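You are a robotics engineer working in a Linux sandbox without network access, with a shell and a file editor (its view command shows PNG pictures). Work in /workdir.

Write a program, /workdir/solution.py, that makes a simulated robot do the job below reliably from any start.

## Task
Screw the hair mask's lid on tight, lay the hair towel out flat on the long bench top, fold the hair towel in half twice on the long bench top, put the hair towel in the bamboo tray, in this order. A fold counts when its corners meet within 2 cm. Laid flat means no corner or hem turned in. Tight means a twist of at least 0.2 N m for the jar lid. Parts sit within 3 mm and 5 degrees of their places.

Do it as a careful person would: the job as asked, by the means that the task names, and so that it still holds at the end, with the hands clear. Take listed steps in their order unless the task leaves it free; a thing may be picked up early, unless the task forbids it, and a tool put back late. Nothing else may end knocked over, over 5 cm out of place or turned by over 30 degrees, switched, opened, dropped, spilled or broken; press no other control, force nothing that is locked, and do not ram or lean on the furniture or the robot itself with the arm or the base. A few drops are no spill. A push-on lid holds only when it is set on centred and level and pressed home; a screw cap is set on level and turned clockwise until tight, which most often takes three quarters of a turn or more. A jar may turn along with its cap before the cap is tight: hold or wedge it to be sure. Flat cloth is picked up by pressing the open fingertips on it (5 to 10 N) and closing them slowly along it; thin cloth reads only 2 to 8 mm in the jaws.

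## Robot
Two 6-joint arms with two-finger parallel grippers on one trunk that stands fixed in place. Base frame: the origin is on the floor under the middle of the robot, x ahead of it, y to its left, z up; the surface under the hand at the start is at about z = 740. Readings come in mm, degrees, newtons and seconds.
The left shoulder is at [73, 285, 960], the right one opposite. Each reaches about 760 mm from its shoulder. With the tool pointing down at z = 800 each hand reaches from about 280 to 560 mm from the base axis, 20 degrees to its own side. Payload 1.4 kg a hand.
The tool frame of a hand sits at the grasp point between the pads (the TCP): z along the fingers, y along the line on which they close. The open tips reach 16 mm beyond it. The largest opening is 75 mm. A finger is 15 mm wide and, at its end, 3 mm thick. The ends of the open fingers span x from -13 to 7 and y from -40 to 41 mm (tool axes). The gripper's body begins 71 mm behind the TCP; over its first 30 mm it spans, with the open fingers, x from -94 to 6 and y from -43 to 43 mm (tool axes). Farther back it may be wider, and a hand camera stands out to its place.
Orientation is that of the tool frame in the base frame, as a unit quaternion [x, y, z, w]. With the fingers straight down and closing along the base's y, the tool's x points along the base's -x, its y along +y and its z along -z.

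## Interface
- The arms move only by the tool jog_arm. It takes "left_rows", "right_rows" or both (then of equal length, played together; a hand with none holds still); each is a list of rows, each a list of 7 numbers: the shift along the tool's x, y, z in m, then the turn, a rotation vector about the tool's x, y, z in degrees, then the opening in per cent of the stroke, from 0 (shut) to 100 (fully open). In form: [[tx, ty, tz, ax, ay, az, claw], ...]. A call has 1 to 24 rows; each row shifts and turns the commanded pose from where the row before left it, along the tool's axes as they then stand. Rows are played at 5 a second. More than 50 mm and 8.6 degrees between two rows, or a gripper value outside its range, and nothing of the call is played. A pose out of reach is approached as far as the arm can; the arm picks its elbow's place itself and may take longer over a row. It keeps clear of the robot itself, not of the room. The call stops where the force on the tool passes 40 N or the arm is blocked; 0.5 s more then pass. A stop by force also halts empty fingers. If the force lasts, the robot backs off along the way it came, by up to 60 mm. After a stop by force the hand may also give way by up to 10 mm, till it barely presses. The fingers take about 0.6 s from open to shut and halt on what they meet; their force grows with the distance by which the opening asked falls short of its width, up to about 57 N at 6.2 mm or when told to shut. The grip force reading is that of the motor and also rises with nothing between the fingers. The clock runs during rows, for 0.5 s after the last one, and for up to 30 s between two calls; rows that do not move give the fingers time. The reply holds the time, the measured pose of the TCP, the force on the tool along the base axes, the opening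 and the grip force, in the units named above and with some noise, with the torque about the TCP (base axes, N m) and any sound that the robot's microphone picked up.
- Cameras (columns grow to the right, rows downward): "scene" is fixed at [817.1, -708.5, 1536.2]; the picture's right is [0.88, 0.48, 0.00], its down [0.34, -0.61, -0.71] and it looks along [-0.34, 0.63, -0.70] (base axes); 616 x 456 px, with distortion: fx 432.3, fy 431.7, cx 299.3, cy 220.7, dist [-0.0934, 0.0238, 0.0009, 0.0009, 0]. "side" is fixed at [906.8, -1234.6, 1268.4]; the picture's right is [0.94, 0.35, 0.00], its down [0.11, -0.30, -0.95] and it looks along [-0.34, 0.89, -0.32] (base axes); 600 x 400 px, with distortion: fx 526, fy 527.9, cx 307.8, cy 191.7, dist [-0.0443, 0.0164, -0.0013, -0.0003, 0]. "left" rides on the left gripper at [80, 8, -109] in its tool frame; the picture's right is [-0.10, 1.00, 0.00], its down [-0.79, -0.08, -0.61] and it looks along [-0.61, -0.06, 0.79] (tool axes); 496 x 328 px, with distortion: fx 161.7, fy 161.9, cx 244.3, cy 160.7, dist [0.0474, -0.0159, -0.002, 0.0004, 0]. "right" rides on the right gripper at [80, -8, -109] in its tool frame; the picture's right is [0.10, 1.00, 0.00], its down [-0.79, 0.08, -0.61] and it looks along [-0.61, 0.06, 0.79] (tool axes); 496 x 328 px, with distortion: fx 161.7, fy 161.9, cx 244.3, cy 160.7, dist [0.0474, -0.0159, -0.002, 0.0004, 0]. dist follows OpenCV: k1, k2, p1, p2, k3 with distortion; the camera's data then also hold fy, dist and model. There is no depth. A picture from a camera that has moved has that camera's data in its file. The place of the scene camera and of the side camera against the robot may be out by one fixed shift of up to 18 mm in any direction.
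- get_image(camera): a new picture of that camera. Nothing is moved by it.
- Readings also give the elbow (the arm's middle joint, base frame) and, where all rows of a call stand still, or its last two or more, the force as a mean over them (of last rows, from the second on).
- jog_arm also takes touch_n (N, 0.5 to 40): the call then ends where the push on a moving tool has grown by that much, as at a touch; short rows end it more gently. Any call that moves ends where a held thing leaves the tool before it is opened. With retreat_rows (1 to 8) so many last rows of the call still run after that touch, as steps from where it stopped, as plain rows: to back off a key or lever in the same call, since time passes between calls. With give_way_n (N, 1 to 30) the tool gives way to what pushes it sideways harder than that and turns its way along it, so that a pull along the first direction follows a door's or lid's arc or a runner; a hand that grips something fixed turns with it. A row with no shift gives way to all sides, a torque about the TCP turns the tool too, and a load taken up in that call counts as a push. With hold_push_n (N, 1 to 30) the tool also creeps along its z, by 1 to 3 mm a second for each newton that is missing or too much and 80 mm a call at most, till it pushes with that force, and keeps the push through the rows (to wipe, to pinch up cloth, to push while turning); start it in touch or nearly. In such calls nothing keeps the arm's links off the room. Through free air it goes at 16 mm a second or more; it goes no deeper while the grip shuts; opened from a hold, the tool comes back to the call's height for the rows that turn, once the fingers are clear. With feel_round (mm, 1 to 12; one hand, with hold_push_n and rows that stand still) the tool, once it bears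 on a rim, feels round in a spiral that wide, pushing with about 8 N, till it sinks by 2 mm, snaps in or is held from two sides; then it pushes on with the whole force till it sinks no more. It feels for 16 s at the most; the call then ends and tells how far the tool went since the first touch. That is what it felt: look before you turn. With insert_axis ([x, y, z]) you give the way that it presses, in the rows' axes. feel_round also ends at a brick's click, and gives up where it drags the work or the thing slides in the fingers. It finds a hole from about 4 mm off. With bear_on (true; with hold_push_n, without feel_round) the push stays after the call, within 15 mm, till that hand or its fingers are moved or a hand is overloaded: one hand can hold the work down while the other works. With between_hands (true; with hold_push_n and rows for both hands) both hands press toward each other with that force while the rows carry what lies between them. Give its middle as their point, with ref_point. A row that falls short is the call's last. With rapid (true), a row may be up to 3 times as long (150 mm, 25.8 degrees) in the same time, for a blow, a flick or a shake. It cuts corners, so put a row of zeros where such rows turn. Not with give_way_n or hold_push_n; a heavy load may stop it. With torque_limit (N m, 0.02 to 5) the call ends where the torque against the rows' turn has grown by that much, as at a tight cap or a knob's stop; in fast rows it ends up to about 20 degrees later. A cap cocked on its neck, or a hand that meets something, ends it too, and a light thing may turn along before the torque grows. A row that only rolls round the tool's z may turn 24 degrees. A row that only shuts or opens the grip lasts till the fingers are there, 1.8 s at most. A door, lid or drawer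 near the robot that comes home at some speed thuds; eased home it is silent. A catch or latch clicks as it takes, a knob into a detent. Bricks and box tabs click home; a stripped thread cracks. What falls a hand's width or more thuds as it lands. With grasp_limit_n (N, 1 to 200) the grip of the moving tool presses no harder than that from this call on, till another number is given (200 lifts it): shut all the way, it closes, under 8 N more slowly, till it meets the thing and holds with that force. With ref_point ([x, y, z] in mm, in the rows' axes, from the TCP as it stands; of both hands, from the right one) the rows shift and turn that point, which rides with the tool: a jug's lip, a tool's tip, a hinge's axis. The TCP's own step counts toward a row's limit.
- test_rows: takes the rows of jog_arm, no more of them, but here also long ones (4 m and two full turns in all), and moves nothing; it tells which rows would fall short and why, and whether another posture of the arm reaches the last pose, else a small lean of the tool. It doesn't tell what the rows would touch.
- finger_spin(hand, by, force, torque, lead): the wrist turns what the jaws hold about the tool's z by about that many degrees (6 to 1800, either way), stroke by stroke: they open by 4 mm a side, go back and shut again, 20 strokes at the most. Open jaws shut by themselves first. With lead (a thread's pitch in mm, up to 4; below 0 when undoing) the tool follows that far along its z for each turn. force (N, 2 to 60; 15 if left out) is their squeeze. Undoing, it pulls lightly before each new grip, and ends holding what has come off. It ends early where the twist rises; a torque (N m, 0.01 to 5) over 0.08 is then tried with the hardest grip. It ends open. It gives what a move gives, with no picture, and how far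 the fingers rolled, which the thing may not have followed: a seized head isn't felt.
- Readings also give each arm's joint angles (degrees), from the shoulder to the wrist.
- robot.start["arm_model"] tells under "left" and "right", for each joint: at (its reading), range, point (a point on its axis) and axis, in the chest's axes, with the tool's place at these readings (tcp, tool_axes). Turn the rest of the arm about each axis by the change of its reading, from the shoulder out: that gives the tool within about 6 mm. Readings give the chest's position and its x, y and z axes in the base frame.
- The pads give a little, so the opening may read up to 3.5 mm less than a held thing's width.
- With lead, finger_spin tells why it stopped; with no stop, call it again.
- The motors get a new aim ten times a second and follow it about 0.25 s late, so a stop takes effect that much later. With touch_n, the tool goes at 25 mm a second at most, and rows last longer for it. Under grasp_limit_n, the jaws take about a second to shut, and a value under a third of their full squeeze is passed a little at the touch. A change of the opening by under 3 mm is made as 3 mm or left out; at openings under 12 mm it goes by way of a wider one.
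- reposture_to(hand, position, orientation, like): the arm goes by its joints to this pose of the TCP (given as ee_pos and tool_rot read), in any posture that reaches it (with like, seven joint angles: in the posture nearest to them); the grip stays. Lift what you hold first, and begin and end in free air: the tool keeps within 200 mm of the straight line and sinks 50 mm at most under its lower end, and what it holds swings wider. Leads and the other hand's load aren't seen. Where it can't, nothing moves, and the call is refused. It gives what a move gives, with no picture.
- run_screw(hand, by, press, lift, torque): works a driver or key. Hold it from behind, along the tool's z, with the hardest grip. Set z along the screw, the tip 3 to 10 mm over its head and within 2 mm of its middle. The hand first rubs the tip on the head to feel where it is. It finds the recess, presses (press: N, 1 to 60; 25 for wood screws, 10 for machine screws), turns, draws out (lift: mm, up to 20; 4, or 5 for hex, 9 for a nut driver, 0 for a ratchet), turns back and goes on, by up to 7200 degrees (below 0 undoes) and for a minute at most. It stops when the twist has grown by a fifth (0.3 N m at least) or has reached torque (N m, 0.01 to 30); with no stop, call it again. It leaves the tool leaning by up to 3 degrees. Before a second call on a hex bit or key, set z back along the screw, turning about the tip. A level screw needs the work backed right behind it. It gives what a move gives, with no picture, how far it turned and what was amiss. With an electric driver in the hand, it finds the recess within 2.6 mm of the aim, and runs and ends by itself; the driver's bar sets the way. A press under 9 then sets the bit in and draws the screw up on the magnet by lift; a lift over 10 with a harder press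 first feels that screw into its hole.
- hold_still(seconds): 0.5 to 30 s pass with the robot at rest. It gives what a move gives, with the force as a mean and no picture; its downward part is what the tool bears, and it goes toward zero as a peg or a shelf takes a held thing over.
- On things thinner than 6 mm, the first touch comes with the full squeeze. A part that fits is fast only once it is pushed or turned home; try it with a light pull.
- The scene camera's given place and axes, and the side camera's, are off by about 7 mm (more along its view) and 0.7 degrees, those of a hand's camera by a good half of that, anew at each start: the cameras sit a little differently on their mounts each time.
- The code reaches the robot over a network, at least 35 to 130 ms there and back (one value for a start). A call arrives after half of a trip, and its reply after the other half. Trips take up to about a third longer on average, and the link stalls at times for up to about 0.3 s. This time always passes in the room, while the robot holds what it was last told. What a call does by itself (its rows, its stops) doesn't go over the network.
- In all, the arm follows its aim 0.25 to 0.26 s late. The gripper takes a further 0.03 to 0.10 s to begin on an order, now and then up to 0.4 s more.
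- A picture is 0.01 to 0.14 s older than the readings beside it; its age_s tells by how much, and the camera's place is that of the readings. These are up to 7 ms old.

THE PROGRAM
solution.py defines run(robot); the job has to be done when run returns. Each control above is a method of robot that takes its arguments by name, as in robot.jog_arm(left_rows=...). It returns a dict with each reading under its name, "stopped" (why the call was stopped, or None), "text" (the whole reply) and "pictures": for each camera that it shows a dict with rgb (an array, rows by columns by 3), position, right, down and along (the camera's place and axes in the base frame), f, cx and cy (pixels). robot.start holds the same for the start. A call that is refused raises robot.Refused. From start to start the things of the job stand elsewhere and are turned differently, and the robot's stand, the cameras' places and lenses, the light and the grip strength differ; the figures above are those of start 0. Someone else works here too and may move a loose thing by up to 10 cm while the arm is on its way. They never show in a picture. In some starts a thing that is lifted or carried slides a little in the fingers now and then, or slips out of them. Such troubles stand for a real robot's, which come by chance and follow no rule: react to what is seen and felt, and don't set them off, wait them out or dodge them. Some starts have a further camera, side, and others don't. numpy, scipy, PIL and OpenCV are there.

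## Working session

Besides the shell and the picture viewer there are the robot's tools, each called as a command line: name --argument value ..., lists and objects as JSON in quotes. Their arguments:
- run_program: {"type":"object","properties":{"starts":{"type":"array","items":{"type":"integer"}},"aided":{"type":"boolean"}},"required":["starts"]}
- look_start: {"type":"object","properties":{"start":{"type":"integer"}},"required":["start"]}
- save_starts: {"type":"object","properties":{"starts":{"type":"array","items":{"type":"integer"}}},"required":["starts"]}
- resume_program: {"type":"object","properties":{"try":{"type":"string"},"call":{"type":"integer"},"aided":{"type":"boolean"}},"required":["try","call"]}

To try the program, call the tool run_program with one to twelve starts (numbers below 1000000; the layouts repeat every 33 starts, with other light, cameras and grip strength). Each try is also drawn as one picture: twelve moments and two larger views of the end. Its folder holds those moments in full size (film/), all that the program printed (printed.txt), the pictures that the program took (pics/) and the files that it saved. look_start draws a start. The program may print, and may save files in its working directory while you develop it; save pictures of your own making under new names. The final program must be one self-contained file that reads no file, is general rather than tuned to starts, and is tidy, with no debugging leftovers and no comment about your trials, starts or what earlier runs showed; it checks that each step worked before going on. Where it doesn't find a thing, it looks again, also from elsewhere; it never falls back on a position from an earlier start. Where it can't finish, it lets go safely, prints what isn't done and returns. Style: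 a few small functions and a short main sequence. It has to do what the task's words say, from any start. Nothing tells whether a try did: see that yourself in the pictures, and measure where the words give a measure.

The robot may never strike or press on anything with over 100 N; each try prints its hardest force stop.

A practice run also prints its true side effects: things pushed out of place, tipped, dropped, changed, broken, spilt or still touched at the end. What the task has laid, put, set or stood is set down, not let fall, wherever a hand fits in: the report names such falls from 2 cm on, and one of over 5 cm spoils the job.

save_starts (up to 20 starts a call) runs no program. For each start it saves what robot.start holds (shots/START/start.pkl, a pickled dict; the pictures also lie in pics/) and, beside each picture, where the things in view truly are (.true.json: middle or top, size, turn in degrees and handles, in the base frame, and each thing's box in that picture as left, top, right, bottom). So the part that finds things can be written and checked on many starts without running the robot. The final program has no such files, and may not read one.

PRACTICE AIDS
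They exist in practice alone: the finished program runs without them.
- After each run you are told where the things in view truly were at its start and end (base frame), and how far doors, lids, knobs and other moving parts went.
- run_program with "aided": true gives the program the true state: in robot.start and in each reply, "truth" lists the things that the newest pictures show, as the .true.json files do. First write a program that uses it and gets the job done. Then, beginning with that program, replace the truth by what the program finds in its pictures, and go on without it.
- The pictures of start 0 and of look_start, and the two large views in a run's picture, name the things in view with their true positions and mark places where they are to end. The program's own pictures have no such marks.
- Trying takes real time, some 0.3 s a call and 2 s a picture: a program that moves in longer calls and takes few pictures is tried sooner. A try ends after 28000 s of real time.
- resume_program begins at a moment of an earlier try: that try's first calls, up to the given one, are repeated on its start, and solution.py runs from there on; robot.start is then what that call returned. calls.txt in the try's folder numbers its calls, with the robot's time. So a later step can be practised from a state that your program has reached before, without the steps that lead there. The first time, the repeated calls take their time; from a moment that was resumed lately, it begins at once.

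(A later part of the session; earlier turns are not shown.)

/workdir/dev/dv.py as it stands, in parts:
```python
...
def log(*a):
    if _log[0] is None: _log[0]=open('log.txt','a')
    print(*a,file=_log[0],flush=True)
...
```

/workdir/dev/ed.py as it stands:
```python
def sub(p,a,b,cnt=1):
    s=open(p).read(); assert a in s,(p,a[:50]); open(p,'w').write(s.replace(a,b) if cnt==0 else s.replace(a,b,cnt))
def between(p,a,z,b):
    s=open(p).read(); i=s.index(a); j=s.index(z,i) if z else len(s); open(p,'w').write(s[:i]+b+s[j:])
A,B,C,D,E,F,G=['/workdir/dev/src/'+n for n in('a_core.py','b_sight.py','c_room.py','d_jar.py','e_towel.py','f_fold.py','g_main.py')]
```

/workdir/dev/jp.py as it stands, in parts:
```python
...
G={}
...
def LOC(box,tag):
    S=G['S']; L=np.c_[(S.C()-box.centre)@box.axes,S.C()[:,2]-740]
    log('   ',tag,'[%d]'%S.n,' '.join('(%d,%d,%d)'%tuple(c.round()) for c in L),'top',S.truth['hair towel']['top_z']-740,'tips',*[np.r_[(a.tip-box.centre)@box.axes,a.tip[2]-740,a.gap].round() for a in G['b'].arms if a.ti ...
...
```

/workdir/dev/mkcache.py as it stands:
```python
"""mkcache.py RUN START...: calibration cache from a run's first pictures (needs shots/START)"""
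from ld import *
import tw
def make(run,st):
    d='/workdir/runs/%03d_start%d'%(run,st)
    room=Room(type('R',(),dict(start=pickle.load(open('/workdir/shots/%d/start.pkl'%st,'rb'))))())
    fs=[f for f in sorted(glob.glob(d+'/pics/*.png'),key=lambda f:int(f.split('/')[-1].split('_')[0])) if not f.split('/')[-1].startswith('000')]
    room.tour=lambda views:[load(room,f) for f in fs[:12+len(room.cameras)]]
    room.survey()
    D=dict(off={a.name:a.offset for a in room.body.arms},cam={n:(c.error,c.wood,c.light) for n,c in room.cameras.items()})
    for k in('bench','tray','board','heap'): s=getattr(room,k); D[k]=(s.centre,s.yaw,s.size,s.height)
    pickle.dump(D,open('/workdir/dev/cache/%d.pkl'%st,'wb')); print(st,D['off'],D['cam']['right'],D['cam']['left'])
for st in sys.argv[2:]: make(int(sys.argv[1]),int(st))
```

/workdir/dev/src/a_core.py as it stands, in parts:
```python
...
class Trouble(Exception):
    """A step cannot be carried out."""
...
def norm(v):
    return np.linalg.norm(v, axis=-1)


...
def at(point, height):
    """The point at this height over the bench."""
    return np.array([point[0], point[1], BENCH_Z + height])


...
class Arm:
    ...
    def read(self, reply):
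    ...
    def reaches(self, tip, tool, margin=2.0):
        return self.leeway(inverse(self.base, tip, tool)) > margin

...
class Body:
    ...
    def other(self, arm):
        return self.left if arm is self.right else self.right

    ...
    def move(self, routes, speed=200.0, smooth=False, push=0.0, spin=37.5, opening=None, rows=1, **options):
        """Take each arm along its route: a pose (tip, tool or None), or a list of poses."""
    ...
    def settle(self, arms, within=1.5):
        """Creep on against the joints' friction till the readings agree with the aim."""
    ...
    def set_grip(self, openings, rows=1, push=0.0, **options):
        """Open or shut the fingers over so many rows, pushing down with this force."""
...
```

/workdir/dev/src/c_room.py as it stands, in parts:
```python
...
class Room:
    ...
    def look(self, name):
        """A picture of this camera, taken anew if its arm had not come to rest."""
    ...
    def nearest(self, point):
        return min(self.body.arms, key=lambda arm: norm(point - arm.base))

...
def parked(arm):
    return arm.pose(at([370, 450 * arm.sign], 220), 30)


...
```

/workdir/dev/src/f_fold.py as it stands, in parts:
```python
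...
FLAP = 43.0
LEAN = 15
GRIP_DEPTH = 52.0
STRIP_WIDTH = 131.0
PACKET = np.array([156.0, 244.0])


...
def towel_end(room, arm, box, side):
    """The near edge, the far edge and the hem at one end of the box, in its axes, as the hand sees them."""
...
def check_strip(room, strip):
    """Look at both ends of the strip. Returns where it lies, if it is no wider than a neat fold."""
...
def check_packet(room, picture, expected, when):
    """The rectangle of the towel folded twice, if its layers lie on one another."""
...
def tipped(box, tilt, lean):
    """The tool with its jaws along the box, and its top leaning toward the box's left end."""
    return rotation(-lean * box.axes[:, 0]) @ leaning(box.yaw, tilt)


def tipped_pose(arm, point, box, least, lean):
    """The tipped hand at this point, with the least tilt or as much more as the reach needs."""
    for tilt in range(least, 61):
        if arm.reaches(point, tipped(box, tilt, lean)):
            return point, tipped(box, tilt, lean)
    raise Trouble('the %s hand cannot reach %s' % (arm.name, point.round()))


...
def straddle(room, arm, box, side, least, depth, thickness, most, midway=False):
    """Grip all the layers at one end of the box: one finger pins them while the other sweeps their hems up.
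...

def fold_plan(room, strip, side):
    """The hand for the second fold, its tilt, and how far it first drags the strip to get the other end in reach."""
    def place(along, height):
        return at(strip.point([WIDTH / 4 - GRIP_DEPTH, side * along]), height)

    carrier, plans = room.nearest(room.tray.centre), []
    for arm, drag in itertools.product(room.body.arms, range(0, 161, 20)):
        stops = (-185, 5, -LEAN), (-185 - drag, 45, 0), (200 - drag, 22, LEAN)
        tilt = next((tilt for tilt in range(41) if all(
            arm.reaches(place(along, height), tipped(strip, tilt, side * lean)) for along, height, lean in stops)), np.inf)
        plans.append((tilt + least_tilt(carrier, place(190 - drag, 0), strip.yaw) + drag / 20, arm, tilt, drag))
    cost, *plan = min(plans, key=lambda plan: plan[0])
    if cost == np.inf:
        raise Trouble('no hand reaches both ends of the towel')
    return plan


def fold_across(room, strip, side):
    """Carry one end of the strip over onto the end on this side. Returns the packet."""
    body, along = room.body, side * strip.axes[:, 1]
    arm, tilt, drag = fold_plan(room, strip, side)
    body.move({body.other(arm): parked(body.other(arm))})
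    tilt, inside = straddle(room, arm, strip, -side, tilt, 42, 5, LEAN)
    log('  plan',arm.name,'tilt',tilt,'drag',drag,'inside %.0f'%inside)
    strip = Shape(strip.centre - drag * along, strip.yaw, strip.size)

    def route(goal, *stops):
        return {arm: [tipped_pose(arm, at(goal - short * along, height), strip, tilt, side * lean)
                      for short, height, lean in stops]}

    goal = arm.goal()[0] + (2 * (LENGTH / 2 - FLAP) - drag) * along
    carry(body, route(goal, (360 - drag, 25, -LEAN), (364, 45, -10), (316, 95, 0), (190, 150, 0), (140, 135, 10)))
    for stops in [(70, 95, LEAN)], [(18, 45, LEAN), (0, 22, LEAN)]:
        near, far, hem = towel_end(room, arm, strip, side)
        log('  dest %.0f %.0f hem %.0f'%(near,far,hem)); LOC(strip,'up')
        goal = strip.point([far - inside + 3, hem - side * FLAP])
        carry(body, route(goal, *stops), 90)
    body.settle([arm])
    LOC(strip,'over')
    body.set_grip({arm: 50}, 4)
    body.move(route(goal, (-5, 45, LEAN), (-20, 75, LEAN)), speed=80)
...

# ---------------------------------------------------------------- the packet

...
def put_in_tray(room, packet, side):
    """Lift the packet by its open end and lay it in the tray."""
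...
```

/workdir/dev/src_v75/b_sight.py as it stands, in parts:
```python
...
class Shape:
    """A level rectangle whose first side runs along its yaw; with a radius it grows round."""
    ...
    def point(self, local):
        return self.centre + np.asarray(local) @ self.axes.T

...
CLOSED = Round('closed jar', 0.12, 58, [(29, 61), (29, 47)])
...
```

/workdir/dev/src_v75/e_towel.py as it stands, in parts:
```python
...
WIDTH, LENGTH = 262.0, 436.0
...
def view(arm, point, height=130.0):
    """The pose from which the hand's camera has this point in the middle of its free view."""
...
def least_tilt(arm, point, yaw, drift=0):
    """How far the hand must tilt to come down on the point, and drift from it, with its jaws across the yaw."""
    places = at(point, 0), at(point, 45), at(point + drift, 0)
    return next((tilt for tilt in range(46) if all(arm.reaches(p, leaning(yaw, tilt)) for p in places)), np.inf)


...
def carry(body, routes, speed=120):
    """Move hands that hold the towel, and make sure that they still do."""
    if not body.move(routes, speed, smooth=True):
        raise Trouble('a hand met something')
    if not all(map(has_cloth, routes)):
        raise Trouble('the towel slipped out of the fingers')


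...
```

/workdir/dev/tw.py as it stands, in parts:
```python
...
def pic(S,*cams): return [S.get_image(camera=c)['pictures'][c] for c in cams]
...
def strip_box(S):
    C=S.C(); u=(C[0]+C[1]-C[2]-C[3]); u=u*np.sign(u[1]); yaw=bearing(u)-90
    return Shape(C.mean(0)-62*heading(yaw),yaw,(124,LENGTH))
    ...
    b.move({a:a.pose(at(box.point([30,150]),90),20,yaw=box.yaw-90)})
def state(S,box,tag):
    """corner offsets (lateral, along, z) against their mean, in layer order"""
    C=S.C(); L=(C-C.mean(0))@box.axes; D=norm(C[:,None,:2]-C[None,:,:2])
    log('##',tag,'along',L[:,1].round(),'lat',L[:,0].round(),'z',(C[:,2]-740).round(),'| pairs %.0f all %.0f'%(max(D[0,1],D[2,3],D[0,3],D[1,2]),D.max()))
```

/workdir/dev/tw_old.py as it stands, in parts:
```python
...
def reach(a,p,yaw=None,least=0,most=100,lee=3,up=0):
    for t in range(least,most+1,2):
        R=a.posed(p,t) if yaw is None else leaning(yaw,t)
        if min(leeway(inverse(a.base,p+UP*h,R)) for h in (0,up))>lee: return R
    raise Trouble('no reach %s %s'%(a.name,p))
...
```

```bash
cd /workdir/dev; export OMP_NUM_THREADS=1 OPENBLAS_NUM_THREADS=1; (python mkcache.py 78 48 52 > /tmp/mk1.txt 2>&1 &) ; python mkcache.py 78 54 50 2>&1 | cut -c1-200; cp -r src src_v79; cat > _e.py <<'E'
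from ed import *
sub(F,"GRIP_DEPTH = 52.0\n","GRIP_DEPTH = 52.0\nOVERSHOOT = 60.0\nDEPTH2 = 48\n")
between(F,"def fold_plan(","# ---------------------------------------------------------------- the packet",'''def fold_plan(room, strip, side):
    """The hand for the second fold, its tilt, and how far it first drags the strip to get the other end in reach."""
    def place(along, height):
        return at(strip.point([WIDTH / 4 - GRIP_DEPTH, side * along]), height)

    carrier, plans = room.nearest(room.tray.centre), []
    for arm, drag in itertools.product(room.body.arms, range(60, 201, 20)):
        stops = (-185, 5, -LEAN), (-185 - drag, 45, 0), (210 + OVERSHOOT - drag, 5, LEAN)
        tilt = next((tilt for tilt in range(41) if all(
            arm.reaches(place(along, height), tipped(strip, tilt, side * lean)) for along, height, lean in stops)), np.inf)
        plans.append((tilt + least_tilt(carrier, place(190 - drag, 0), strip.yaw) + drag / 20, arm, tilt, drag))
    cost, *plan = min(plans, key=lambda plan: plan[0])
    if cost == np.inf:
        raise Trouble('no hand reaches both ends of the towel')
    return plan


def fold_across(room, strip, side):
    """Carry one end of the strip over onto the end on this side. Returns the packet."""
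    body, along = room.body, side * strip.axes[:, 1]
    arm, tilt, drag = fold_plan(room, strip, side)
    body.move({body.other(arm): parked(body.other(arm))})
    tilt, inside = straddle(room, arm, strip, -side, tilt, 42, 5, LEAN)
    log('  plan',arm.name,'tilt',tilt,'drag',drag,'inside %.0f'%inside)
    strip = Shape(strip.centre - drag * along, strip.yaw, strip.size)

    def route(goal, *stops):
        return {arm: [tipped_pose(arm, at(goal - short * along, height), strip, tilt, side * lean)
                      for short, height, lean in stops]}

    def let_fall(goal):
        body.settle([arm])
        LOC(strip,'over')
        body.set_grip({arm: 50}, 4)
        body.move(route(goal, (-5, 45, LEAN), (-20, 75, LEAN)), speed=80)

    goal = arm.goal()[0] + (2 * (LENGTH / 2 - FLAP) - drag) * along
    carry(body, route(goal, (360 - drag, 25, -LEAN), (364, 45, -10), (316, 95, 0), (190, 150, 0), (140, 135, 10)))
    near, far, hem = towel_end(room, arm, strip, side)
    goal = strip.point([far - inside + 3, hem + side * (OVERSHOOT - FLAP)])
    carry(body, route(goal, (130, 120, LEAN), (60, 80, LEAN), (18, 40, LEAN), (0, 18, LEAN)))
    let_fall(goal)
    LOC(strip,'beyond'); state(G['S'],strip,'beyond')
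    longer = Shape(strip.point([far - WIDTH / 4, hem + side * (OVERSHOOT - 100)]), strip.yaw, (WIDTH / 2, 200))
    _, inside = straddle(room, arm, longer, side, 0, DEPTH2, 5, LEAN)
    goal = strip.point([far - inside + 3, hem - side * FLAP])
    carry(body, route(goal, (-OVERSHOOT + 10, 30, LEAN), (20, 130, 5), (150, 185, 0), (195, 165, 0), (140, 135, 10)))
    for stops in [(70, 95, LEAN)], [(18, 45, LEAN), (0, 22, LEAN)]:
        near, far, hem = towel_end(room, arm, strip, side)
        log('  dest %.0f %.0f hem %.0f'%(near,far,hem)); LOC(strip,'up')
        goal = strip.point([far - inside + 3, hem - side * FLAP])
        carry(body, route(goal, *stops), 90)
    let_fall(goal)
    expected = Shape(strip.point([far - WIDTH / 4, hem - side * LENGTH / 4]), strip.yaw, (WIDTH / 2, LENGTH / 2))
    body.move({arm: view(arm, expected.centre, 200)})
    return check_packet(room, room.look(arm.name), expected, 'after the second fold')


''')
E
python _e.py; cat >> jp.py <<'E'
def state(S,box,tag):
    """corner offsets (lateral, along, z) against their mean, in layer order"""
    C=S.C(); C=C[np.argsort(C[:,2])]; L=(C-C.mean(0))@box.axes; C=S.C(); D=norm(C[:,None,:2]-C[None,:,:2])
    log('##',tag,'along',L[:,1].round(),'lat',L[:,0].round(),'z',np.sort(C[:,2]-740).round(),'| pairs %.0f all %.0f'%(max(D[0,1],D[2,3],D[0,3],D[1,2]),D.max()))
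dv.state=state
E
python - <<'E'
s=open('tw.py').read(); i=s.index('def state('); open('tw.py','w').write(s[:i])
E
cat > ../solution.py <<'E'
import sys; sys.path.insert(0,'/workdir/dev')
from tw import *
@guard
def run(S,room,b):
    G['b']=b; room.places={CLOSED:np.array([250,-560,740.])}; room.slack=30
    pic(S,'left'); strip=check_strip(room,strip_box(S))
    box=fold_across(room,strip,1); state(S,box,'fold')
    b.move({b.right:parked(b.right)})
    try: put_in_tray(room,box,1)
    except Trouble as e: log('## trouble',e)
    state(S,Shape(room.tray.centre,room.tray.yaw-90+180*(np.cos(np.radians(room.tray.yaw))<0),(131,218)),'tray')
E
cat /tmp/mk1.txt | cut -c1-100
```

```text
54 {'left': array([ 0.5,  2.3, -3.1,  3.7, -1.9, -4. ]), 'right': array([-0. ,  0.3, -0.7,  1. ,  0.5,  1.8])} (array([ 1.8,  0.4, -5.2, -0.2,  0. , -0. ]), np.float32(0.120007925), np.float32(262.741
50 {'left': array([ 0.2, -1.1,  1.6, -1.9,  0. ,  2.7]), 'right': array([ 0.2, -0.9,  0.9, -1.1, -0.6, -0.7])} (array([ 0.7, -1. , -5.9, -0.3,  0. ,  0.1]), np.float32(0.15061246), np.float32(306.1858
48 {'left': array([-0.6,  1.4, -2. ,  2.3,  1. , -2.2]), 'right': array([-0.4, -1.5,  2.1, -2.7,  0.
52 {'left': array([-0.8, -0.8,  0.9, -0.8,  1. , -2.6]), 'right': array([-0. ,  2.2, -2.9,  3.5, -0.
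```

resume_program --try "runs/051_start13" --call 133 --aided true

```text
start 13: the program ran to its end; ended at 342 s after 90 calls; force stops 1, the hardest at 40 N; side effects: none; picture: runs/080_start13/film.png
truly, at the start (base frame, mm): hair mask jar middle [363.0, -487.0, 768.0], turned 156.0 degrees; jar lid middle [368.0, -353.0, 753.0], turned -7.0 degrees; hair towel middle [632.0, -355.0, 760.0], its own corners [[559.0, -262.0, 743.0], [686.0, -261.0, 743.0], [757.0, -326.0, 752.0], [597.0, -461.0, 750.0]], 28% lying open; long bench top top [635.0, 135.0, 740.0], turned -90.0 degrees; towel basket top [472.0, 290.0, 745.0], turned -104.0 degrees; jar board middle [343.0, -277.0, 744.0], turned -111.0 degrees; bamboo tray middle [472.0, 290.0, 755.0], turned -104.0 degrees
truly, at the end (base frame, mm): hair mask jar middle [363.0, -487.0, 768.0], turned 156.0 degrees; jar lid middle [368.0, -354.0, 753.0], turned -7.0 degrees; hair towel middle [454.0, 290.0, 759.0], its own corners [[557.0, 215.0, 748.0], [553.0, 207.0, 750.0], [530.0, 210.0, 759.0], [517.0, 213.0, 779.0]], 27% lying open; long bench top top [635.0, 135.0, 740.0], turned -90.0 degrees; towel basket top [472.0, 290.0, 745.0], turned -104.0 degrees; bamboo tray middle [472.0, 290.0, 755.0], turned -104.0 degrees; jar board middle [343.0, -277.0, 744.0], turned -111.0 degrees
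```

```bash
cd /workdir; grep -v sway runs/080*/log.txt | cut -c1-170
```

```text
  strip end left -76 58 hem 211 width 134
  strip end right -65 66 hem -221 width 131
    the first fold [8] (58,219,3) (66,214,6) (60,-218,13) (64,-215,5) top 23.0 tips [  8. 182. 145.  22.] [  10. -190.  148.   22.]
    PAIRS 01 9 23 6 | 03 433 12 432 | all 436 open 0.51
  end right -63 73 hem -215
    touch [15] (66,222,3) (73,218,6) (58,-213,14) (63,-211,5) top 23.0 tips [  20. -202.    7.   60.]
    down [16] (66,222,3) (73,218,6) (58,-213,14) (63,-211,5) top 23.0 tips [  19. -202.    6.   60.]
    straddled [21] (69,212,3) (75,205,6) (54,-206,19) (61,-203,13) top 35.0 tips [  25. -186.    8.    6.]
  plan right tilt 19 drag 60 inside 49
    over [28] (66,232,3) (74,226,5) (65,250,40) (69,231,41) top 56.0 tips [ 32. 237.  20.   6.]
    beyond [30] (68,234,3) (75,228,5) (77,270,3) (83,246,14) top 50.0 tips [ 29. 257.  66.  50.]
## beyond along [-11.  25. -16.   1.] lat [-8.  1. -1.  7.] z [ 3.  3.  5. 14.] | pairs 42 all 42
  end right -54 78 hem 91
    touch [38] (56,55,2) (63,49,5) (65,91,3) (69,67,20) top 47.0 tips [30. 77. 12. 66.]
    down [39] (56,55,2) (63,49,5) (65,91,3) (68,68,21) top 47.0 tips [29. 77. 10. 66.]
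   STOP 42 stopped in row 5 (right hand): the held thing left the tool; the commanded pose 
    straddled [45] (55,56,2) (63,51,5) (63,68,14) (69,53,43) top 49.0 tips [35. 54. 15.  7.]
  dest -64 72 hem 231
    up [48] (57,233,3) (64,228,6) (61,46,124) (68,33,149) top 149.0 tips [ 32.  36. 125.   6.]
  dest -64 73 hem 232
    up [50] (57,233,3) (64,228,6) (57,131,85) (65,119,110) top 110.0 tips [ 28. 120.  88.   6.]
    over [54] (64,238,3) (71,232,6) (61,197,17) (70,184,44) top 47.0 tips [ 33. 188.  22.   7.]
CHECK after the second fold [162.1 232.9] dent 29 at [12.4  6.2] -0.5
    after the second fold [58] (57,116,3) (63,110,7) (57,76,14) (63,74,38) top 47.0 tips [-18.  -7. 192.  50.]
    PAIRS 01 8 23 7 | 03 42 12 35 | all 42 open 0.27
## fold along [ 22.  16. -18. -20.] lat [-3.  3. -3.  3.] z [ 3.  7. 14. 38.] | pairs 42 all 42
tray err [-9.5  3.3 -0.2] was [-1.7 10.2  0. ]
  end left -90 42 hem 103
  end left -89 43 hem 101
    touch [71] (43,110,3) (50,104,7) (44,71,15) (48,73,38) top 47.0 tips [-26.  79.  10.  75.]
    down [72] (43,110,3) (50,104,7) (43,75,15) (47,73,39) top 47.0 tips [-28.  79.   5.  75.]
    straddled [77] (18,94,3) (33,95,11) (40,73,22) (42,68,47) top 47.0 tips [-29.  47.  10.  13.]
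    up [78] (27,51,217) (34,57,228) (41,35,238) (44,29,261) top 261.0 tips [-27.   9. 229.  13.]
tray err [-3.4 10.1 -1.3] was [-9.5  3.3 -0.2]
    over [86] (30,93,25) (49,91,36) (65,71,33) (64,57,57) top 57.0 tips [ 1. 45. 19. 12.]
tray err [-8.8  5.8  0.2] was [-3.4 10.1 -1.3]
CHECK in the tray [146. 233.] dent 14 at [11.9 -4.6] 3.6
    in the tray [90] (59,108,8) (68,106,10) (71,83,19) (71,70,39) top 44.0 tips [  5.  -3. 194.  70.]
    PAIRS 01 9 23 13 | 03 40 12 23 | all 40 open 0.27
## tray along [ 16.  14.  -9. -22.] lat [-8.  1.  3.  4.] z [ 8. 10. 19. 39.] | pairs 40 all 40
```

```bash
cd /workdir; python - <<'E'
import cv2,glob,numpy as np
ims=[]
fs=sorted(glob.glob('runs/080*/pics/*.png'),key=lambda f:int(f.split('/')[-1].split('_')[0])); print([f.split('/')[-1] for f in fs[-14:]])
for f in fs[-12:]:
    im=cv2.resize(cv2.imread(f),(496,328)); cv2.putText(im,f.split('/')[-1],(4,14),0,0.5,(0,255,255),1); ims.append(im)
cv2.imwrite('/tmp/s.png',np.vstack([np.hstack(ims[i:i+3]) for i in range(0,12,3)]))
E
wc -l runs/080*/calls.txt
```

```text
['165_left.png', '167_left.png', '168_right.png', '171_right.png', '185_right.png', '195_right.png', '213_right.png', '216_right.png', '225_right.png', '228_left.png', '230_left.png', '232_left.png', '250_left.png', '260_left.png']
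223 runs/080_start13/calls.txt
```

View /tmp/s.png

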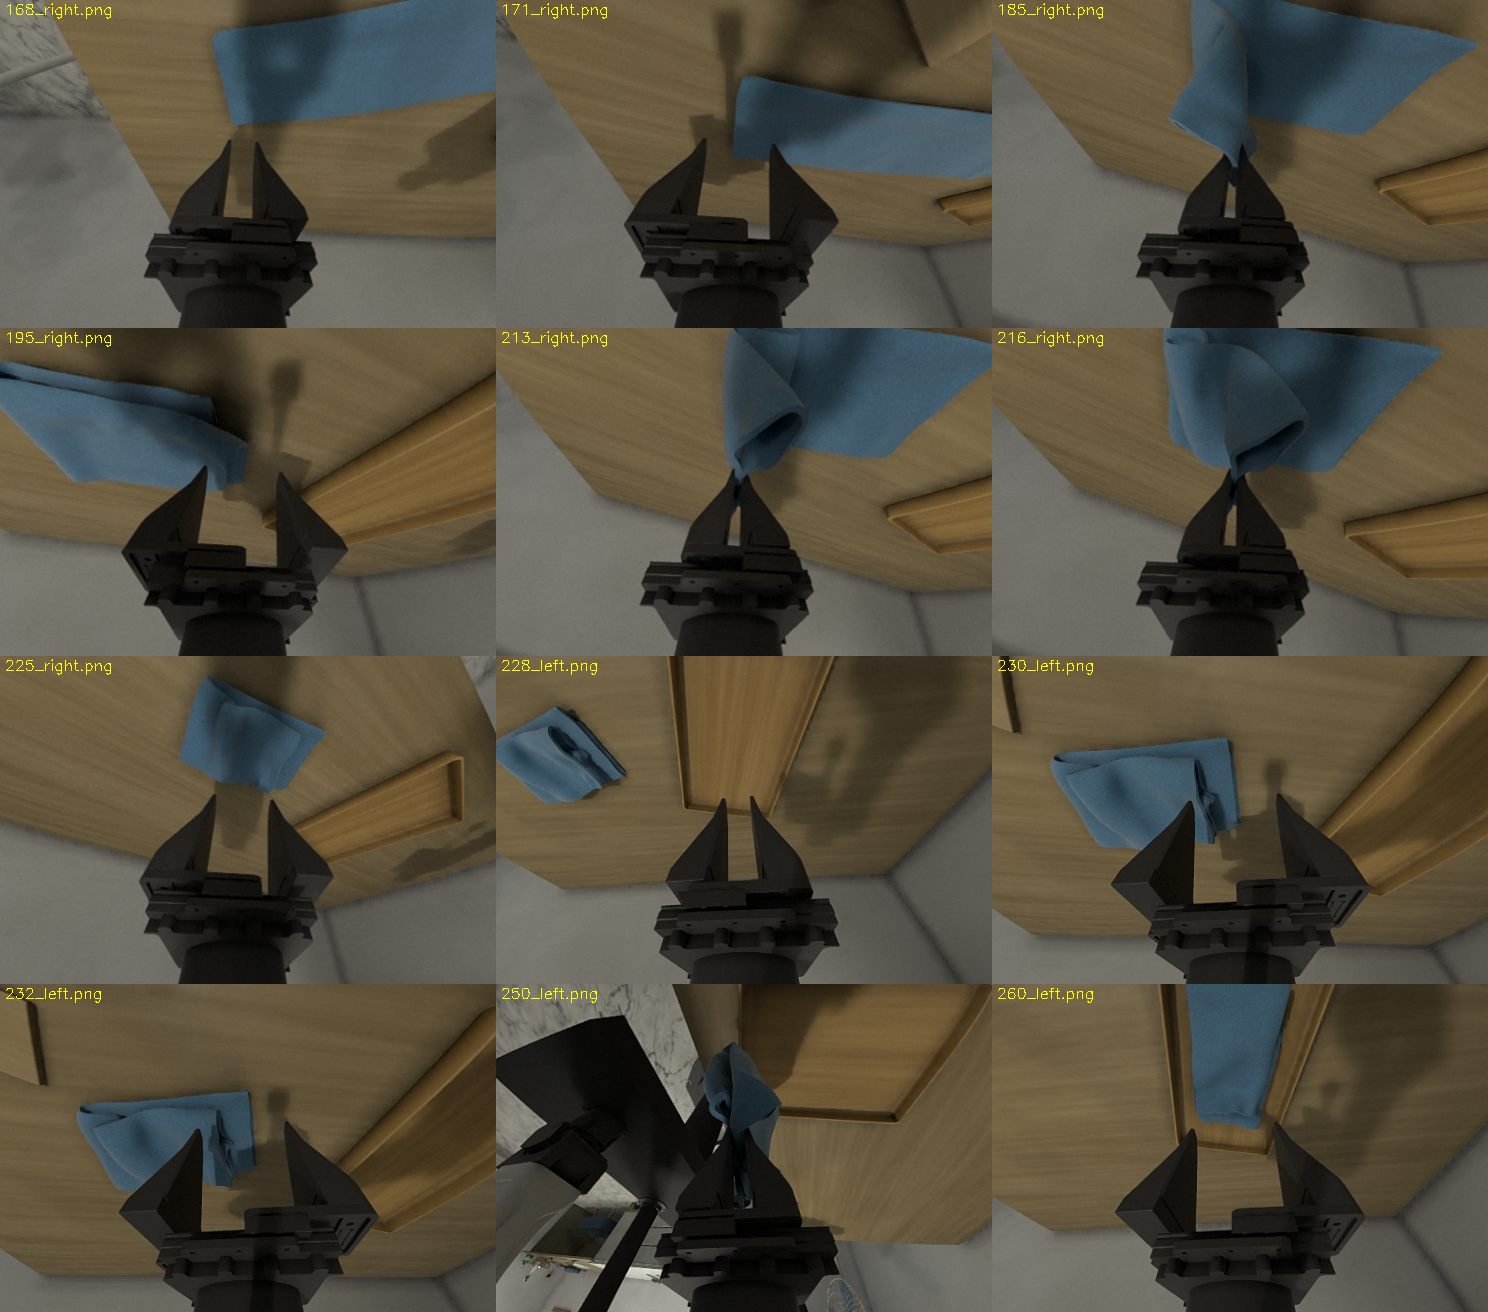

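```bash
cd /workdir; ls runs/070*/ ; for r in 064 065 066 067 068 069 070 071 072 073 074 075; do echo "== $r $(ls -d runs/$r*) $(wc -l < $(ls -d runs/$r*)/calls.txt)"; grep -h "^##\|ERROR" runs/$r*/log.txt | cut -c1-150; done
```

```text
calls.txt
film
film.png
log.txt
pics
printed.txt
solution.py
== 064 runs/064_start13 177
ERROR File "solution.py", line 13, in run File "/workdir/dev/src/f_fold.py", line 191, in straddle File "/workdir/dev/src/f_fold.py", line 179, in swe
== 065 runs/065_start13 187
ERROR File "solution.py", line 19, in route route(*stops): return {a:[tipped_pose(a,at(start+y*out,h),box,tilt,l) for y,h,l in stops]} File "/workdir/
== 066 runs/066_start13 227
== 067 runs/067_start13 221
== 068 runs/068_start13 221
== 069 runs/069_start13 221
== 070 runs/070_start13 240
## V70 rep 0 along [  2.  -3.  12. -12.] lat [-7.  0.  1.  6.] z [ 3.  5.  9. 24.] | pairs 25 all 25
## V70 rep 1 along [-4.  2. 10. -8.] lat [-4. -1.  1.  4.] z [ 3.  7.  9. 25.] | pairs 18 all 18
## V70 rep 2 along [-4.  4.  8. -8.] lat [-1. -2. -0.  3.] z [ 3.  5. 10. 27.] | pairs 17 all 17
ERROR File "solution.py", line 17, in route def route(o,*stops): return {a:[tipped_pose(a,at(o+y*out,h),box,tilt,L) for y,h in stops]} File "/workdir/
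== 071 runs/071_start13 246
## V71 rep 0 along [  2.  -3.  12. -12.] lat [-7.  0.  1.  6.] z [ 3.  5.  9. 24.] | pairs 25 all 25
##    released along [-6. -2. 10. -2.] lat [-3. -0. -0.  4.] z [ 3.  7.  6. 24.] | pairs 13 all 17
## V71 rep 1 along [-6. -1. 11. -3.] lat [-5. -1.  2.  4.] z [ 3.  8.  7. 24.] | pairs 14 all 18
##    released along [-6. -2.  9. -1.] lat [-3.  0. -1.  4.] z [ 3.  7.  4. 24.] | pairs 12 all 16
## V71 rep 2 along [-7. -3. 11. -2.] lat [-5. -1.  1.  5.] z [ 3.  8.  6. 23.] | pairs 14 all 19
ERROR File "solution.py", line 17, in route def route(o,*stops): return {a:[tipped_pose(a,at(o+y*out,h),box,tilt,L) for y,h in stops]} File "/workdir/
== 072 runs/072_start13 247
## V72 rep 0 along [  2.  -3.  12. -12.] lat [-7.  0.  1.  6.] z [ 3.  5.  9. 24.] | pairs 25 all 25
## V72 rep 1 along [ -3.   3.  14. -13.] lat [ 5.  1. -7.  1.] z [ 3.  7. 15. 24.] | pairs 28 all 28
## V72 rep 2 along [ -9.   8.  12. -11.] lat [ 6. -1. -6.  0.] z [ 3.  4. 13. 23.] | pairs 24 all 24
## V72 rep 3 along [-26.   6.  21.  -0.] lat [ 17.   7. -15.  -9.] z [ 3.  3.  7. 23.] | pairs 37 all 58
== 073  
== 074 runs/074_start42 31
== 075 runs/075_start42 265ls: cannot access 'runs/073*': No such file or directory
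ls: cannot access 'runs/073*': No such file or directory
bash: /calls.txt: No such file or directory
grep: runs/073*/log.txt: No such file or directory
```

```bash
cd /workdir; for r in 066 069 070 071 072; do echo "=== $r"; cat runs/$r*/solution.py | tail -n +3 | cut -c1-220; done; for r in 066 067 068 069; do echo "== $r"; grep -h "PAIRS\|iron" runs/$r*/log.txt | cut -c1-150; done; grep -l -i "iron" runs/*/solution.py runs/*/log.txt
```

```text
=== 066
@guard
def run(S,room,b):
    G['b']=b; room.places={CLOSED:np.array([250,-560,740.])}; room.slack=30
    pic(S,'right'); C=S.C(); box=Shape(C[0]-62*heading(15)-115*heading(105),15,(131,218))
    V=runno(); a=b.right; a.grip=75; dv.GRIP_DEPTH=62.
    b.move({b.other(a):parked(b.other(a)),a:view(a,box.centre,200)})
    for rep in range(2):
        box=outline(room,[room.look(a.name)],box)[0]; log('seen',box.centre,box.yaw,box.size); sz=box.size; box=Shape(box.centre,box.yaw,(131,sz[1])); LOC(box,'start'); PAIRS(box)
        out=-box.axes[:,1]
        if V==66:
            tilt,inside=straddle(room,a,box,-1,0,42,10,20); L=-20
        else:
            tilt=least_tilt(a,box.point([0,-sz[1]/2+40]),box.yaw); L=0
            pinch(b,{a:(box.point([0,-sz[1]/2+40]),box.yaw,np.zeros(3))},60)
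        pic(S,a.name); LOC(box,'held')
        start=a.goal()[0]
        def route(*stops): return {a:[tipped_pose(a,at(start+y*out,h),box,tilt,l) for y,h,l in stops]}
        carry(b,route((-2,30,L),(-16,120,L),(-36,245,L),(-120,245,L),(-190,245,L))); pic(S,a.name,'scene'); LOC(box,'up')
        carry(b,route((-190,200,L),(-135,172,L)),100); pic(S,a.name); LOC(box,'touched')
        carry(b,route((-60,100,L),(-15,36,L),(0,20,L)),100); pic(S,a.name); LOC(box,'over')
        b.move(route((20*(V==66),20,L)),opening=60,rows=8); b.move(route((20*(V==66),110,L)),speed=120)
        b.move({a:view(a,box.centre,200)})
    log(outline(room,[room.look(a.name)],box)[0].size); LOC(box,'end'); PAIRS(box)
=== 069
@guard
def run(S,room,b):
    G['b']=b; room.places={CLOSED:np.array([250,-560,740.])}; room.slack=30
    pic(S,'right'); C=S.C(); box=Shape(C[0]-62*heading(15)-115*heading(105),15,(131,218))
    V=runno(); a=b.right; a.grip=75
    b.move({b.other(a):parked(b.other(a)),a:view(a,box.centre,200)})
    for rep in range(2):
        box=outline(room,[room.look(a.name)],box)[0]; log('seen',box.centre,box.yaw,box.size); sz=box.size; box=Shape(box.centre,box.yaw,(131,sz[1])); LOC(box,'start'); PAIRS(box)
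        yaw=box.yaw+(90 if V==68 else 0)
        pinch(b,{a:(box.point([0,0]),yaw,np.zeros(3))},60)
        pic(S,a.name); LOC(box,'held')
        start,tool=a.goal()
        carry(b,{a:[leaned(a,start+140*UP,tool,unit(flat(start-a.base)))]}); pic(S,a.name,'scene'); LOC(box,'up')
        carry(b,{a:(start+40*UP,tool)},80); pic(S,a.name); LOC(box,'touched')
        carry(b,{a:(start+6*UP,tool)},80); pic(S,a.name); LOC(box,'over')
        release(b,{a:np.zeros(3)},66)
        b.move({a:view(a,box.centre,200)})
    log(outline(room,[room.look(a.name)],box)[0].size); LOC(box,'end'); PAIRS(box)
=== 070
@guard
def run(S,room,b):
    G['b']=b; room.places={CLOSED:np.array([250,-560,740.])}; room.slack=30
    pic(S,'right'); C=S.C(); box=Shape(C[0]-62*heading(15)-115*heading(105),15,(131,218))
    V=runno(); side=-1 if V==72 else 1; a=b.right if side<0 else b.left; a.grip=75; dv.GRIP_DEPTH=52. if side>0 else 70.
    b.move({b.other(a):parked(b.other(a)),a:view(a,box.centre,200)})
    home=None
    for rep in range(4):
        box=outline(room,[room.look(a.name)],box)[0]; sz=box.size; box=Shape(box.centre,box.yaw,(131,sz[1])); state(S,box,'V%d rep %d'%(V,rep))
        if rep==3: break
        out=side*box.axes[:,1]
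        tilt,inside=straddle(room,a,box,side,0,62 if side>0 else 42,10,30 if side>0 else 20); L=side*(30 if side>0 else 20)
        start=a.goal()[0]
        if home is None: home=start-(25 if side>0 else -10)*box.axes[:,0]*1
        def route(o,*stops): return {a:[tipped_pose(a,at(o+y*out,h),box,tilt,L) for y,h in stops]}
        if side>0:
            carry(b,{a:route(start,(-2,30),(-16,120),(-36,235))[a]+route(home,(-120,235),(-180,235))[a]}); LOC(box,'up')
        if V==70:
            carry(b,route(home,(-180,187),(-125,160),(-60,95),(-35,60)),100); pic(S,a.name); LOC(box,'over')
            b.move(route(home,(15,40)),opening=40,rows=12); pic(S,a.name); LOC(box,'mid')
            b.move(route(home,(45,40)),opening=70,rows=4); b.move(route(home,(45,110)),speed=120)
        if V==71:
            carry(b,route(home,(-180,187),(-125,160),(-55,95),(-15,36),(0,20)),100)
            b.move(route(home,(27,20)),opening=70,rows=8); b.move(route(home,(27,80)),speed=120); pic(S,a.name); state(S,box,'   released')
            def iron(gap,h): return {a:tipped_pose(a,at(home+(-30+gap/2)*out+12*box.axes[:,0],h),box,tilt,0)}
            b.move(iron(8,60),opening=8); b.move(iron(8,14),speed=60); b.press([a],4)
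            b.move(iron(75,12),opening=75,push=4,rows=10); b.move(iron(75,80))
        if V==72:
            carry(b,{a:route(start,(-2,30),(-16,120),(-36,245))[a]+route(home,(-120,245),(-245,235))[a]}); LOC(box,'up')
            carry(b,route(home,(-235,212),(-135,178)),100); pic(S,a.name); LOC(box,'touched')
            carry(b,route(home,(-70,115),(-15,36),(0,20)),100); pic(S,a.name); LOC(box,'over')
            b.move(route(home,(20,20)),opening=60,rows=8); b.move(route(home,(20,110)),speed=120)
        b.move({a:view(a,box.centre,200)})
=== 071
@guard
def run(S,room,b):
    G['b']=b; room.places={CLOSED:np.array([250,-560,740.])}; room.slack=30
    pic(S,'right'); C=S.C(); box=Shape(C[0]-62*heading(15)-115*heading(105),15,(131,218))
    V=runno(); side=-1 if V==72 else 1; a=b.right if side<0 else b.left; a.grip=75; dv.GRIP_DEPTH=52. if side>0 else 70.
    b.move({b.other(a):parked(b.other(a)),a:view(a,box.centre,200)})
    home=None
    for rep in range(4):
        box=outline(room,[room.look(a.name)],box)[0]; sz=box.size; box=Shape(box.centre,box.yaw,(131,sz[1])); state(S,box,'V%d rep %d'%(V,rep))
        if rep==3: break
        out=side*box.axes[:,1]
        tilt,inside=straddle(room,a,box,side,0,62 if side>0 else 42,10,30 if side>0 else 20); L=side*(30 if side>0 else 20)
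        start=a.goal()[0]
        if home is None: home=start-(25 if side>0 else -10)*box.axes[:,0]*1
        def route(o,*stops): return {a:[tipped_pose(a,at(o+y*out,h),box,tilt,L) for y,h in stops]}
        if side>0:
            carry(b,{a:route(start,(-2,30),(-16,120),(-36,235))[a]+route(home,(-120,235),(-180,235))[a]}); LOC(box,'up')
        if V==70:
            carry(b,route(home,(-180,187),(-125,160),(-60,95),(-35,60)),100); pic(S,a.name); LOC(box,'over')
            b.move(route(home,(15,40)),opening=40,rows=12); pic(S,a.name); LOC(box,'mid')
            b.move(route(home,(45,40)),opening=70,rows=4); b.move(route(home,(45,110)),speed=120)
        if V==71:
            carry(b,route(home,(-180,187),(-125,160),(-55,95),(-15,36),(0,20)),100)
            b.move(route(home,(27,20)),opening=70,rows=8); b.move(route(home,(27,80)),speed=120); pic(S,a.name); state(S,box,'   released')
            def iron(gap,h): return {a:tipped_pose(a,at(home+(-30+gap/2)*out+12*box.axes[:,0],h),box,tilt,0)}
            b.move(iron(8,60),opening=8); b.move(iron(8,14),speed=60); b.press([a],4)
            b.move(iron(75,12),opening=75,push=4,rows=10); b.move(iron(75,80))
        if V==72:
            carry(b,{a:route(start,(-2,30),(-16,120),(-36,245))[a]+route(home,(-120,245),(-245,235))[a]}); LOC(box,'up')
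            carry(b,route(home,(-235,212),(-135,178)),100); pic(S,a.name); LOC(box,'touched')
            carry(b,route(home,(-70,115),(-15,36),(0,20)),100); pic(S,a.name); LOC(box,'over')
            b.move(route(home,(20,20)),opening=60,rows=8); b.move(route(home,(20,110)),speed=120)
        b.move({a:view(a,box.centre,200)})
=== 072
@guard
def run(S,room,b):
    G['b']=b; room.places={CLOSED:np.array([250,-560,740.])}; room.slack=30
    pic(S,'right'); C=S.C(); box=Shape(C[0]-62*heading(15)-115*heading(105),15,(131,218))
    V=runno(); side=-1 if V==72 else 1; a=b.right if side<0 else b.left; a.grip=75; dv.GRIP_DEPTH=52. if side>0 else 70.
    b.move({b.other(a):parked(b.other(a)),a:view(a,box.centre,200)})
    home=None
    for rep in range(4):
        box=outline(room,[room.look(a.name)],box)[0]; sz=box.size; box=Shape(box.centre,box.yaw,(131,sz[1])); state(S,box,'V%d rep %d'%(V,rep))
        if rep==3: break
        out=side*box.axes[:,1]
        tilt,inside=straddle(room,a,box,side,0,62 if side>0 else 42,10,30 if side>0 else 20); L=side*(30 if side>0 else 20)
        start=a.goal()[0]
        if home is None: home=start-(25 if side>0 else -10)*box.axes[:,0]*1
        def route(o,*stops): return {a:[tipped_pose(a,at(o+y*out,h),box,tilt,L) for y,h in stops]}
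        if side>0:
            carry(b,{a:route(start,(-2,30),(-16,120),(-36,235))[a]+route(home,(-120,235),(-180,235))[a]}); LOC(box,'up')
        if V==70:
            carry(b,route(home,(-180,187),(-125,160),(-60,95),(-35,60)),100); pic(S,a.name); LOC(box,'over')
            b.move(route(home,(15,40)),opening=40,rows=12); pic(S,a.name); LOC(box,'mid')
            b.move(route(home,(45,40)),opening=70,rows=4); b.move(route(home,(45,110)),speed=120)
        if V==71:
            carry(b,route(home,(-180,187),(-125,160),(-55,95),(-15,36),(0,20)),100)
            b.move(route(home,(27,20)),opening=70,rows=8); b.move(route(home,(27,80)),speed=120); pic(S,a.name); state(S,box,'   released')
            def iron(gap,h): return {a:tipped_pose(a,at(home+(-30+gap/2)*out+12*box.axes[:,0],h),box,tilt,0)}
            b.move(iron(8,60),opening=8); b.move(iron(8,14),speed=60); b.press([a],4)
            b.move(iron(75,12),opening=75,push=4,rows=10); b.move(iron(75,80))
        if V==72:
            carry(b,{a:route(start,(-2,30),(-16,120),(-36,245))[a]+route(home,(-120,245),(-245,235))[a]}); LOC(box,'up')
            carry(b,route(home,(-235,212),(-135,178)),100); pic(S,a.name); LOC(box,'touched')
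            carry(b,route(home,(-70,115),(-15,36),(0,20)),100); pic(S,a.name); LOC(box,'over')
            b.move(route(home,(20,20)),opening=60,rows=8); b.move(route(home,(20,110)),speed=120)
        b.move({a:view(a,box.centre,200)})
== 066
    PAIRS 01 9 23 25 | 03 19 12 15 | all 25 open 0.27
    PAIRS 01 4 23 21 | 03 9 12 10 | all 21 open 0.26
    PAIRS 01 65 23 18 | 03 59 12 16 | all 76 open 0.24
== 067
    PAIRS 01 9 23 25 | 03 19 12 15 | all 25 open 0.27
    PAIRS 01 13 23 5 | 03 16 12 11 | all 21 open 0.24
    PAIRS 01 53 23 12 | 03 50 12 12 | all 60 open 0.23
== 068
    PAIRS 01 9 23 25 | 03 19 12 15 | all 25 open 0.27
    PAIRS 01 40 23 18 | 03 44 12 16 | all 44 open 0.22
    PAIRS 01 30 23 23 | 03 37 12 18 | all 40 open 0.22
== 069
    PAIRS 01 9 23 25 | 03 19 12 15 | all 25 open 0.27
    PAIRS 01 113 23 14 | 03 102 12 28 | all 113 open 0.2
    PAIRS 01 113 23 2 | 03 101 12 39 | all 113 open 0.18
runs/070_start13/solution.py
runs/071_start13/solution.py
runs/072_start13/solution.py
```

```bash
cd /workdir; for r in 067 068 069; do echo "== $r"; grep -h "pinch\|held\|  up\|start\|end\|over" runs/$r*/log.txt | cut -c1-150 | head -9; done; grep -h "^pinch" runs/078*/log.txt runs/063*/log.txt | grep -o "[0-9]*\.[0-9]" | sort -n | awk '{print int($1)}' | uniq -c | tr '\n' ' '
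```

```text
== 067
    start [7] (50,98,3) (57,93,5) (58,108,9) (63,84,24) top 35.0 tips
pinch [('right', 14.3, 1)]
    held [17] (50,89,3) (57,84,5) (56,95,13) (62,69,24) top 45.0 tips [ -2. -75.  14.  14.]
    up [21] (112,85,98) (112,87,112) (107,104,118) (107,112,156) top 294.0 tips [ -5. 114. 246.  13.]
    over [25] (81,29,3) (83,43,5) (74,51,15) (76,45,25) top 61.0 tips [ -1. -75.  30.  13.]
    start [29] (67,49,3) (67,62,5) (58,68,15) (61,64,25) top 46.0 tips
pinch [('right', 15.2, 2)]
    held [39] (71,37,3) (73,50,5) (64,58,15) (69,44,23) top 54.0 tips [  2. -66.  15.  15.]
    up [43] (101,141,159) (117,147,150) (107,156,149) (107,158,197) top 290.0 tips [ -6. 122. 244.  15.]
== 068
    start [7] (50,99,3) (57,93,5) (58,108,9) (63,84,24) top 35.0 tips
pinch [('right', 15.0, 1)]
    held [17] (56,85,3) (60,79,6) (64,93,12) (63,68,22) top 52.0 tips [ 1. -1. 13. 15.]
    up [20] (22,83,88) (26,79,96) (41,92,114) (45,70,128) top 173.0 tips [ -4.  -5. 142.  14.]
    over [24] (35,82,3) (62,64,3) (69,79,13) (62,59,24) top 63.0 tips [ 2. -4. 27. 14.]
    start [29] (6,83,3) (46,81,3) (46,97,8) (50,78,20) top 44.0 tips
pinch [('right', 19.2, 2)]
    held [39] (11,83,3) (43,75,3) (48,92,10) (45,71,20) top 51.0 tips [-4.  2. 12. 19.]
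    up [42] (19,72,116) (32,72,122) (43,86,136) (39,67,147) top 174.0 tips [ -9.  -4. 135.  19.]
== 069
    start [7] (50,99,3) (57,93,5) (58,108,9) (63,84,24) top 35.0 tips
pinch [('right', 10.4, 1)]
    held [17] (52,87,3) (58,82,5) (58,96,9) (54,71,26) top 46.0 tips [-2. -0. 13. 10.]
    up [20] (6,78,3) (65,11,57) (67,28,56) (64,33,90) top 170.0 tips [ -5.  -5. 138.  10.]
    over [24] (-7,104,3) (66,18,13) (69,44,24) (64,26,33) top 67.0 tips [-0. -2. 33. 10.]
    start [29] (-27,96,3) (50,13,12) (55,40,20) (49,28,28) top 58.0 tips
pinch [('right', 16.3, 6)]
    held [39] (-23,91,3) (51,14,12) (46,45,23) (20,34,41) top 63.0 tips [-2. -0. 20. 16.]
    up [42] (-53,63,3) (50,5,120) (42,41,116) (17,38,153) top 186.0 tips [ -4.  -1. 143.  16.]
      4 0       2 2      37 3      35 4      28 5      23 6      21 7      17 8       2 9       1 10       1 11 
```

```bash
cd /workdir; for d in runs/03[0-9]* runs/04* runs/05*; do n=$(grep -c . $d/log.txt 2>/dev/null); echo "$d $(grep -c 'straddle' $d/solution.py) $(grep -h '^pinch' $d/log.txt 2>/dev/null | tail -2 | tr '\n' ' ' | cut -c1-100) | $(grep -h 'PAIRS' $d/log.txt 2>/dev/null| tail -1 | cut -c1-70)"; done
```

```text
runs/030_start13 0 pinch [('left', 5.8, 31), ('right', 6.0, 39)]  | 
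runs/031_start13 0 pinch [('left', 5.4, 11), ('right', 6.0, 20)]  | 
runs/032_start13 0 pinch [('left', 3.5, 1), ('right', 5.7, 20)] pinched [17] (-115,217,3) (118,215,3) (108,-222,3) (-97 | 
runs/033_start13 0 pinch [('left', 4.7, 1), ('right', 4.6, 28)] pinched [13] (-118,221,3) (109,216,3) (112,-219,3) (-11 | 
runs/034_start13 0 pinch [('right', 5.7, 1)] pinched2 [36] (-3,205,3) (-27,211,6) (-22,-207,4) (-39,-216,4) top 34.0 ti | 
runs/035_start13 0  | 
runs/036_start13 0 pinch [('left', 5.9, 2), ('right', 0.0, 44)] pinched [12] (-115,224,3) (113,215,3) (126,-216,8) (-13 | 
runs/037_start13 0 pinch [('left', 5.9, 1), ('right', 5.4, 28)] pinched [15] (-113,221,3) (108,214,3) (114,-219,3) (-11 | 
runs/038_start13 0 pinch [('left', 3.4, 0), ('right', 1.9, 29)] pinched [17] (-115,219,3) (113,216,3) (122,-221,4) (-11 | 
runs/039_start13 0 pinch [('left', 3.9, 2), ('right', 4.7, 26)] pinched [12] (-114,221,3) (101,213,3) (112,-220,3) (-11 | 
runs/040_start13 0 pinch [('right', 7.6, 1)] pinched2 [17] (67,196,3) (52,191,9) (69,-184,10) (61,-192,6) top 40.0 tips | 
runs/041_start13 0 pinched [14] (72,209,3) (56,205,9) (59,-220,13) (49,-225,3) top 24.0 tips [ 24. 592. 220.  22.] [    | 
runs/042_start13 0 pinched [14] (65,7,3) (40,1,7) (57,2,13) (54,-12,47) top 51.0 tips [  3. -23.   8.   9.] [-200. -491 | 
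runs/043_start13 0 pinched [12] (64,2,6) (49,-3,11) (68,-1,20) (63,-10,34) top 45.0 tips [  7. -28.   9.   9.] [-200. - | 
runs/044_start13 0  | 
runs/045_start13 0 pinch [('left', 3.5, 1), ('right', 5.6, 1)] pinch [('right', 6.3, 1)]  |     PAIRS 01 11 23 17 | 03 23 12 31 | all 31 open 0.27
runs/045_start15 0 pinch [('left', 3.6, 1), ('right', 0.0, 3)] pinch [('right', 4.8, 7)]  |     PAIRS 01 8 23 20 | 03 12 12 18 | all 20 open 0.27
runs/045_start16 0 pinch [('left', 5.9, 1), ('right', 3.9, 14)] pinch [('left', 3.5, 1), ('right', 3.9, 20)]  |     PAIRS 01 32 23 10 | 03 31 12 26 | all 33 open 0.27
runs/045_start23 0 pinch [('left', 3.4, 1), ('right', 3.8, 0)] pinch [('right', 3.8, 1)]  |     PAIRS 01 9 23 18 | 03 28 12 27 | all 34 open 0.29
runs/045_start24 0 pinch [('left', 5.0, 1), ('right', 6.4, 8)] pinch [('right', 5.6, 12)]  |     PAIRS 01 6 23 26 | 03 29 12 19 | all 29 open 0.26
runs/045_start28 0 pinch [('left', 4.8, 1), ('right', 5.2, 1)] pinch [('left', 5.2, 2), ('right', 5.2, 0)]  |     PAIRS 01 9 23 10 | 03 435 12 433 | all 436 open 0.51
runs/045_start32 0 pinch [('left', 5.1, 13), ('right', 5.1, 24)] pinch [('left', 4.6, 1), ('right', 6.2, 1)]  | 
runs/045_start5 0 pinch [('right', 3.2, 27)] pinch [('left', 9.5, 2)]  |     PAIRS 01 11 23 37 | 03 33 12 26 | all 37 open 0.29
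runs/045_start9 0 pinch [('right', 4.4, 23)] pinch [('right', 5.6, 30)]  |     PAIRS 01 8 23 11 | 03 433 12 436 | all 441 open 0.51
runs/046_start13 0  |     PAIRS 01 17 23 13 | 03 26 12 10 | all 26 open 0.27
runs/047_start13 0  |     PAIRS 01 17 23 17 | 03 23 12 5 | all 23 open 0.26
runs/048_start13 0  |     PAIRS 01 17 23 23 | 03 41 12 11 | all 41 open 0.28
runs/049_start13 0 pinch [('left', 3.5, 0), ('right', 3.6, 27)]  |     PAIRS 01 10 23 11 | 03 436 12 431 | all 437 open 0.51
runs/050_start13 0 pinch [('left', 4.8, 1), ('right', 0.0, 33)]  | 
runs/051_start13 0 pinch [('left', 3.5, 1), ('right', 3.6, 0)] pinch [('left', 5.2, 1), ('right', 6.6, 0)]  |     PAIRS 01 9 23 30 | 03 41 12 9 | all 41 open 0.27
runs/052_start13 1  |     PAIRS 01 8 23 17 | 03 19 12 4 | all 19 open 0.27
runs/053_start13 1  |     PAIRS 01 8 23 20 | 03 15 12 9 | all 20 open 0.27
runs/054_start13 0  |     PAIRS 01 9 23 34 | 03 44 12 2 | all 44 open 0.28
runs/055_start13 0  |     PAIRS 01 9 23 6 | 03 433 12 432 | all 436 open 0.51
runs/056_start13 0  |     PAIRS 01 9 23 6 | 03 433 12 432 | all 436 open 0.51
runs/057_start13 0  |     PAIRS 01 9 23 25 | 03 19 12 15 | all 25 open 0.27
runs/058_start13 0  |     PAIRS 01 9 23 28 | 03 23 12 14 | all 28 open 0.27
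runs/059_start13 0  |     PAIRS 01 9 23 26 | 03 21 12 15 | all 26 open 0.27
```

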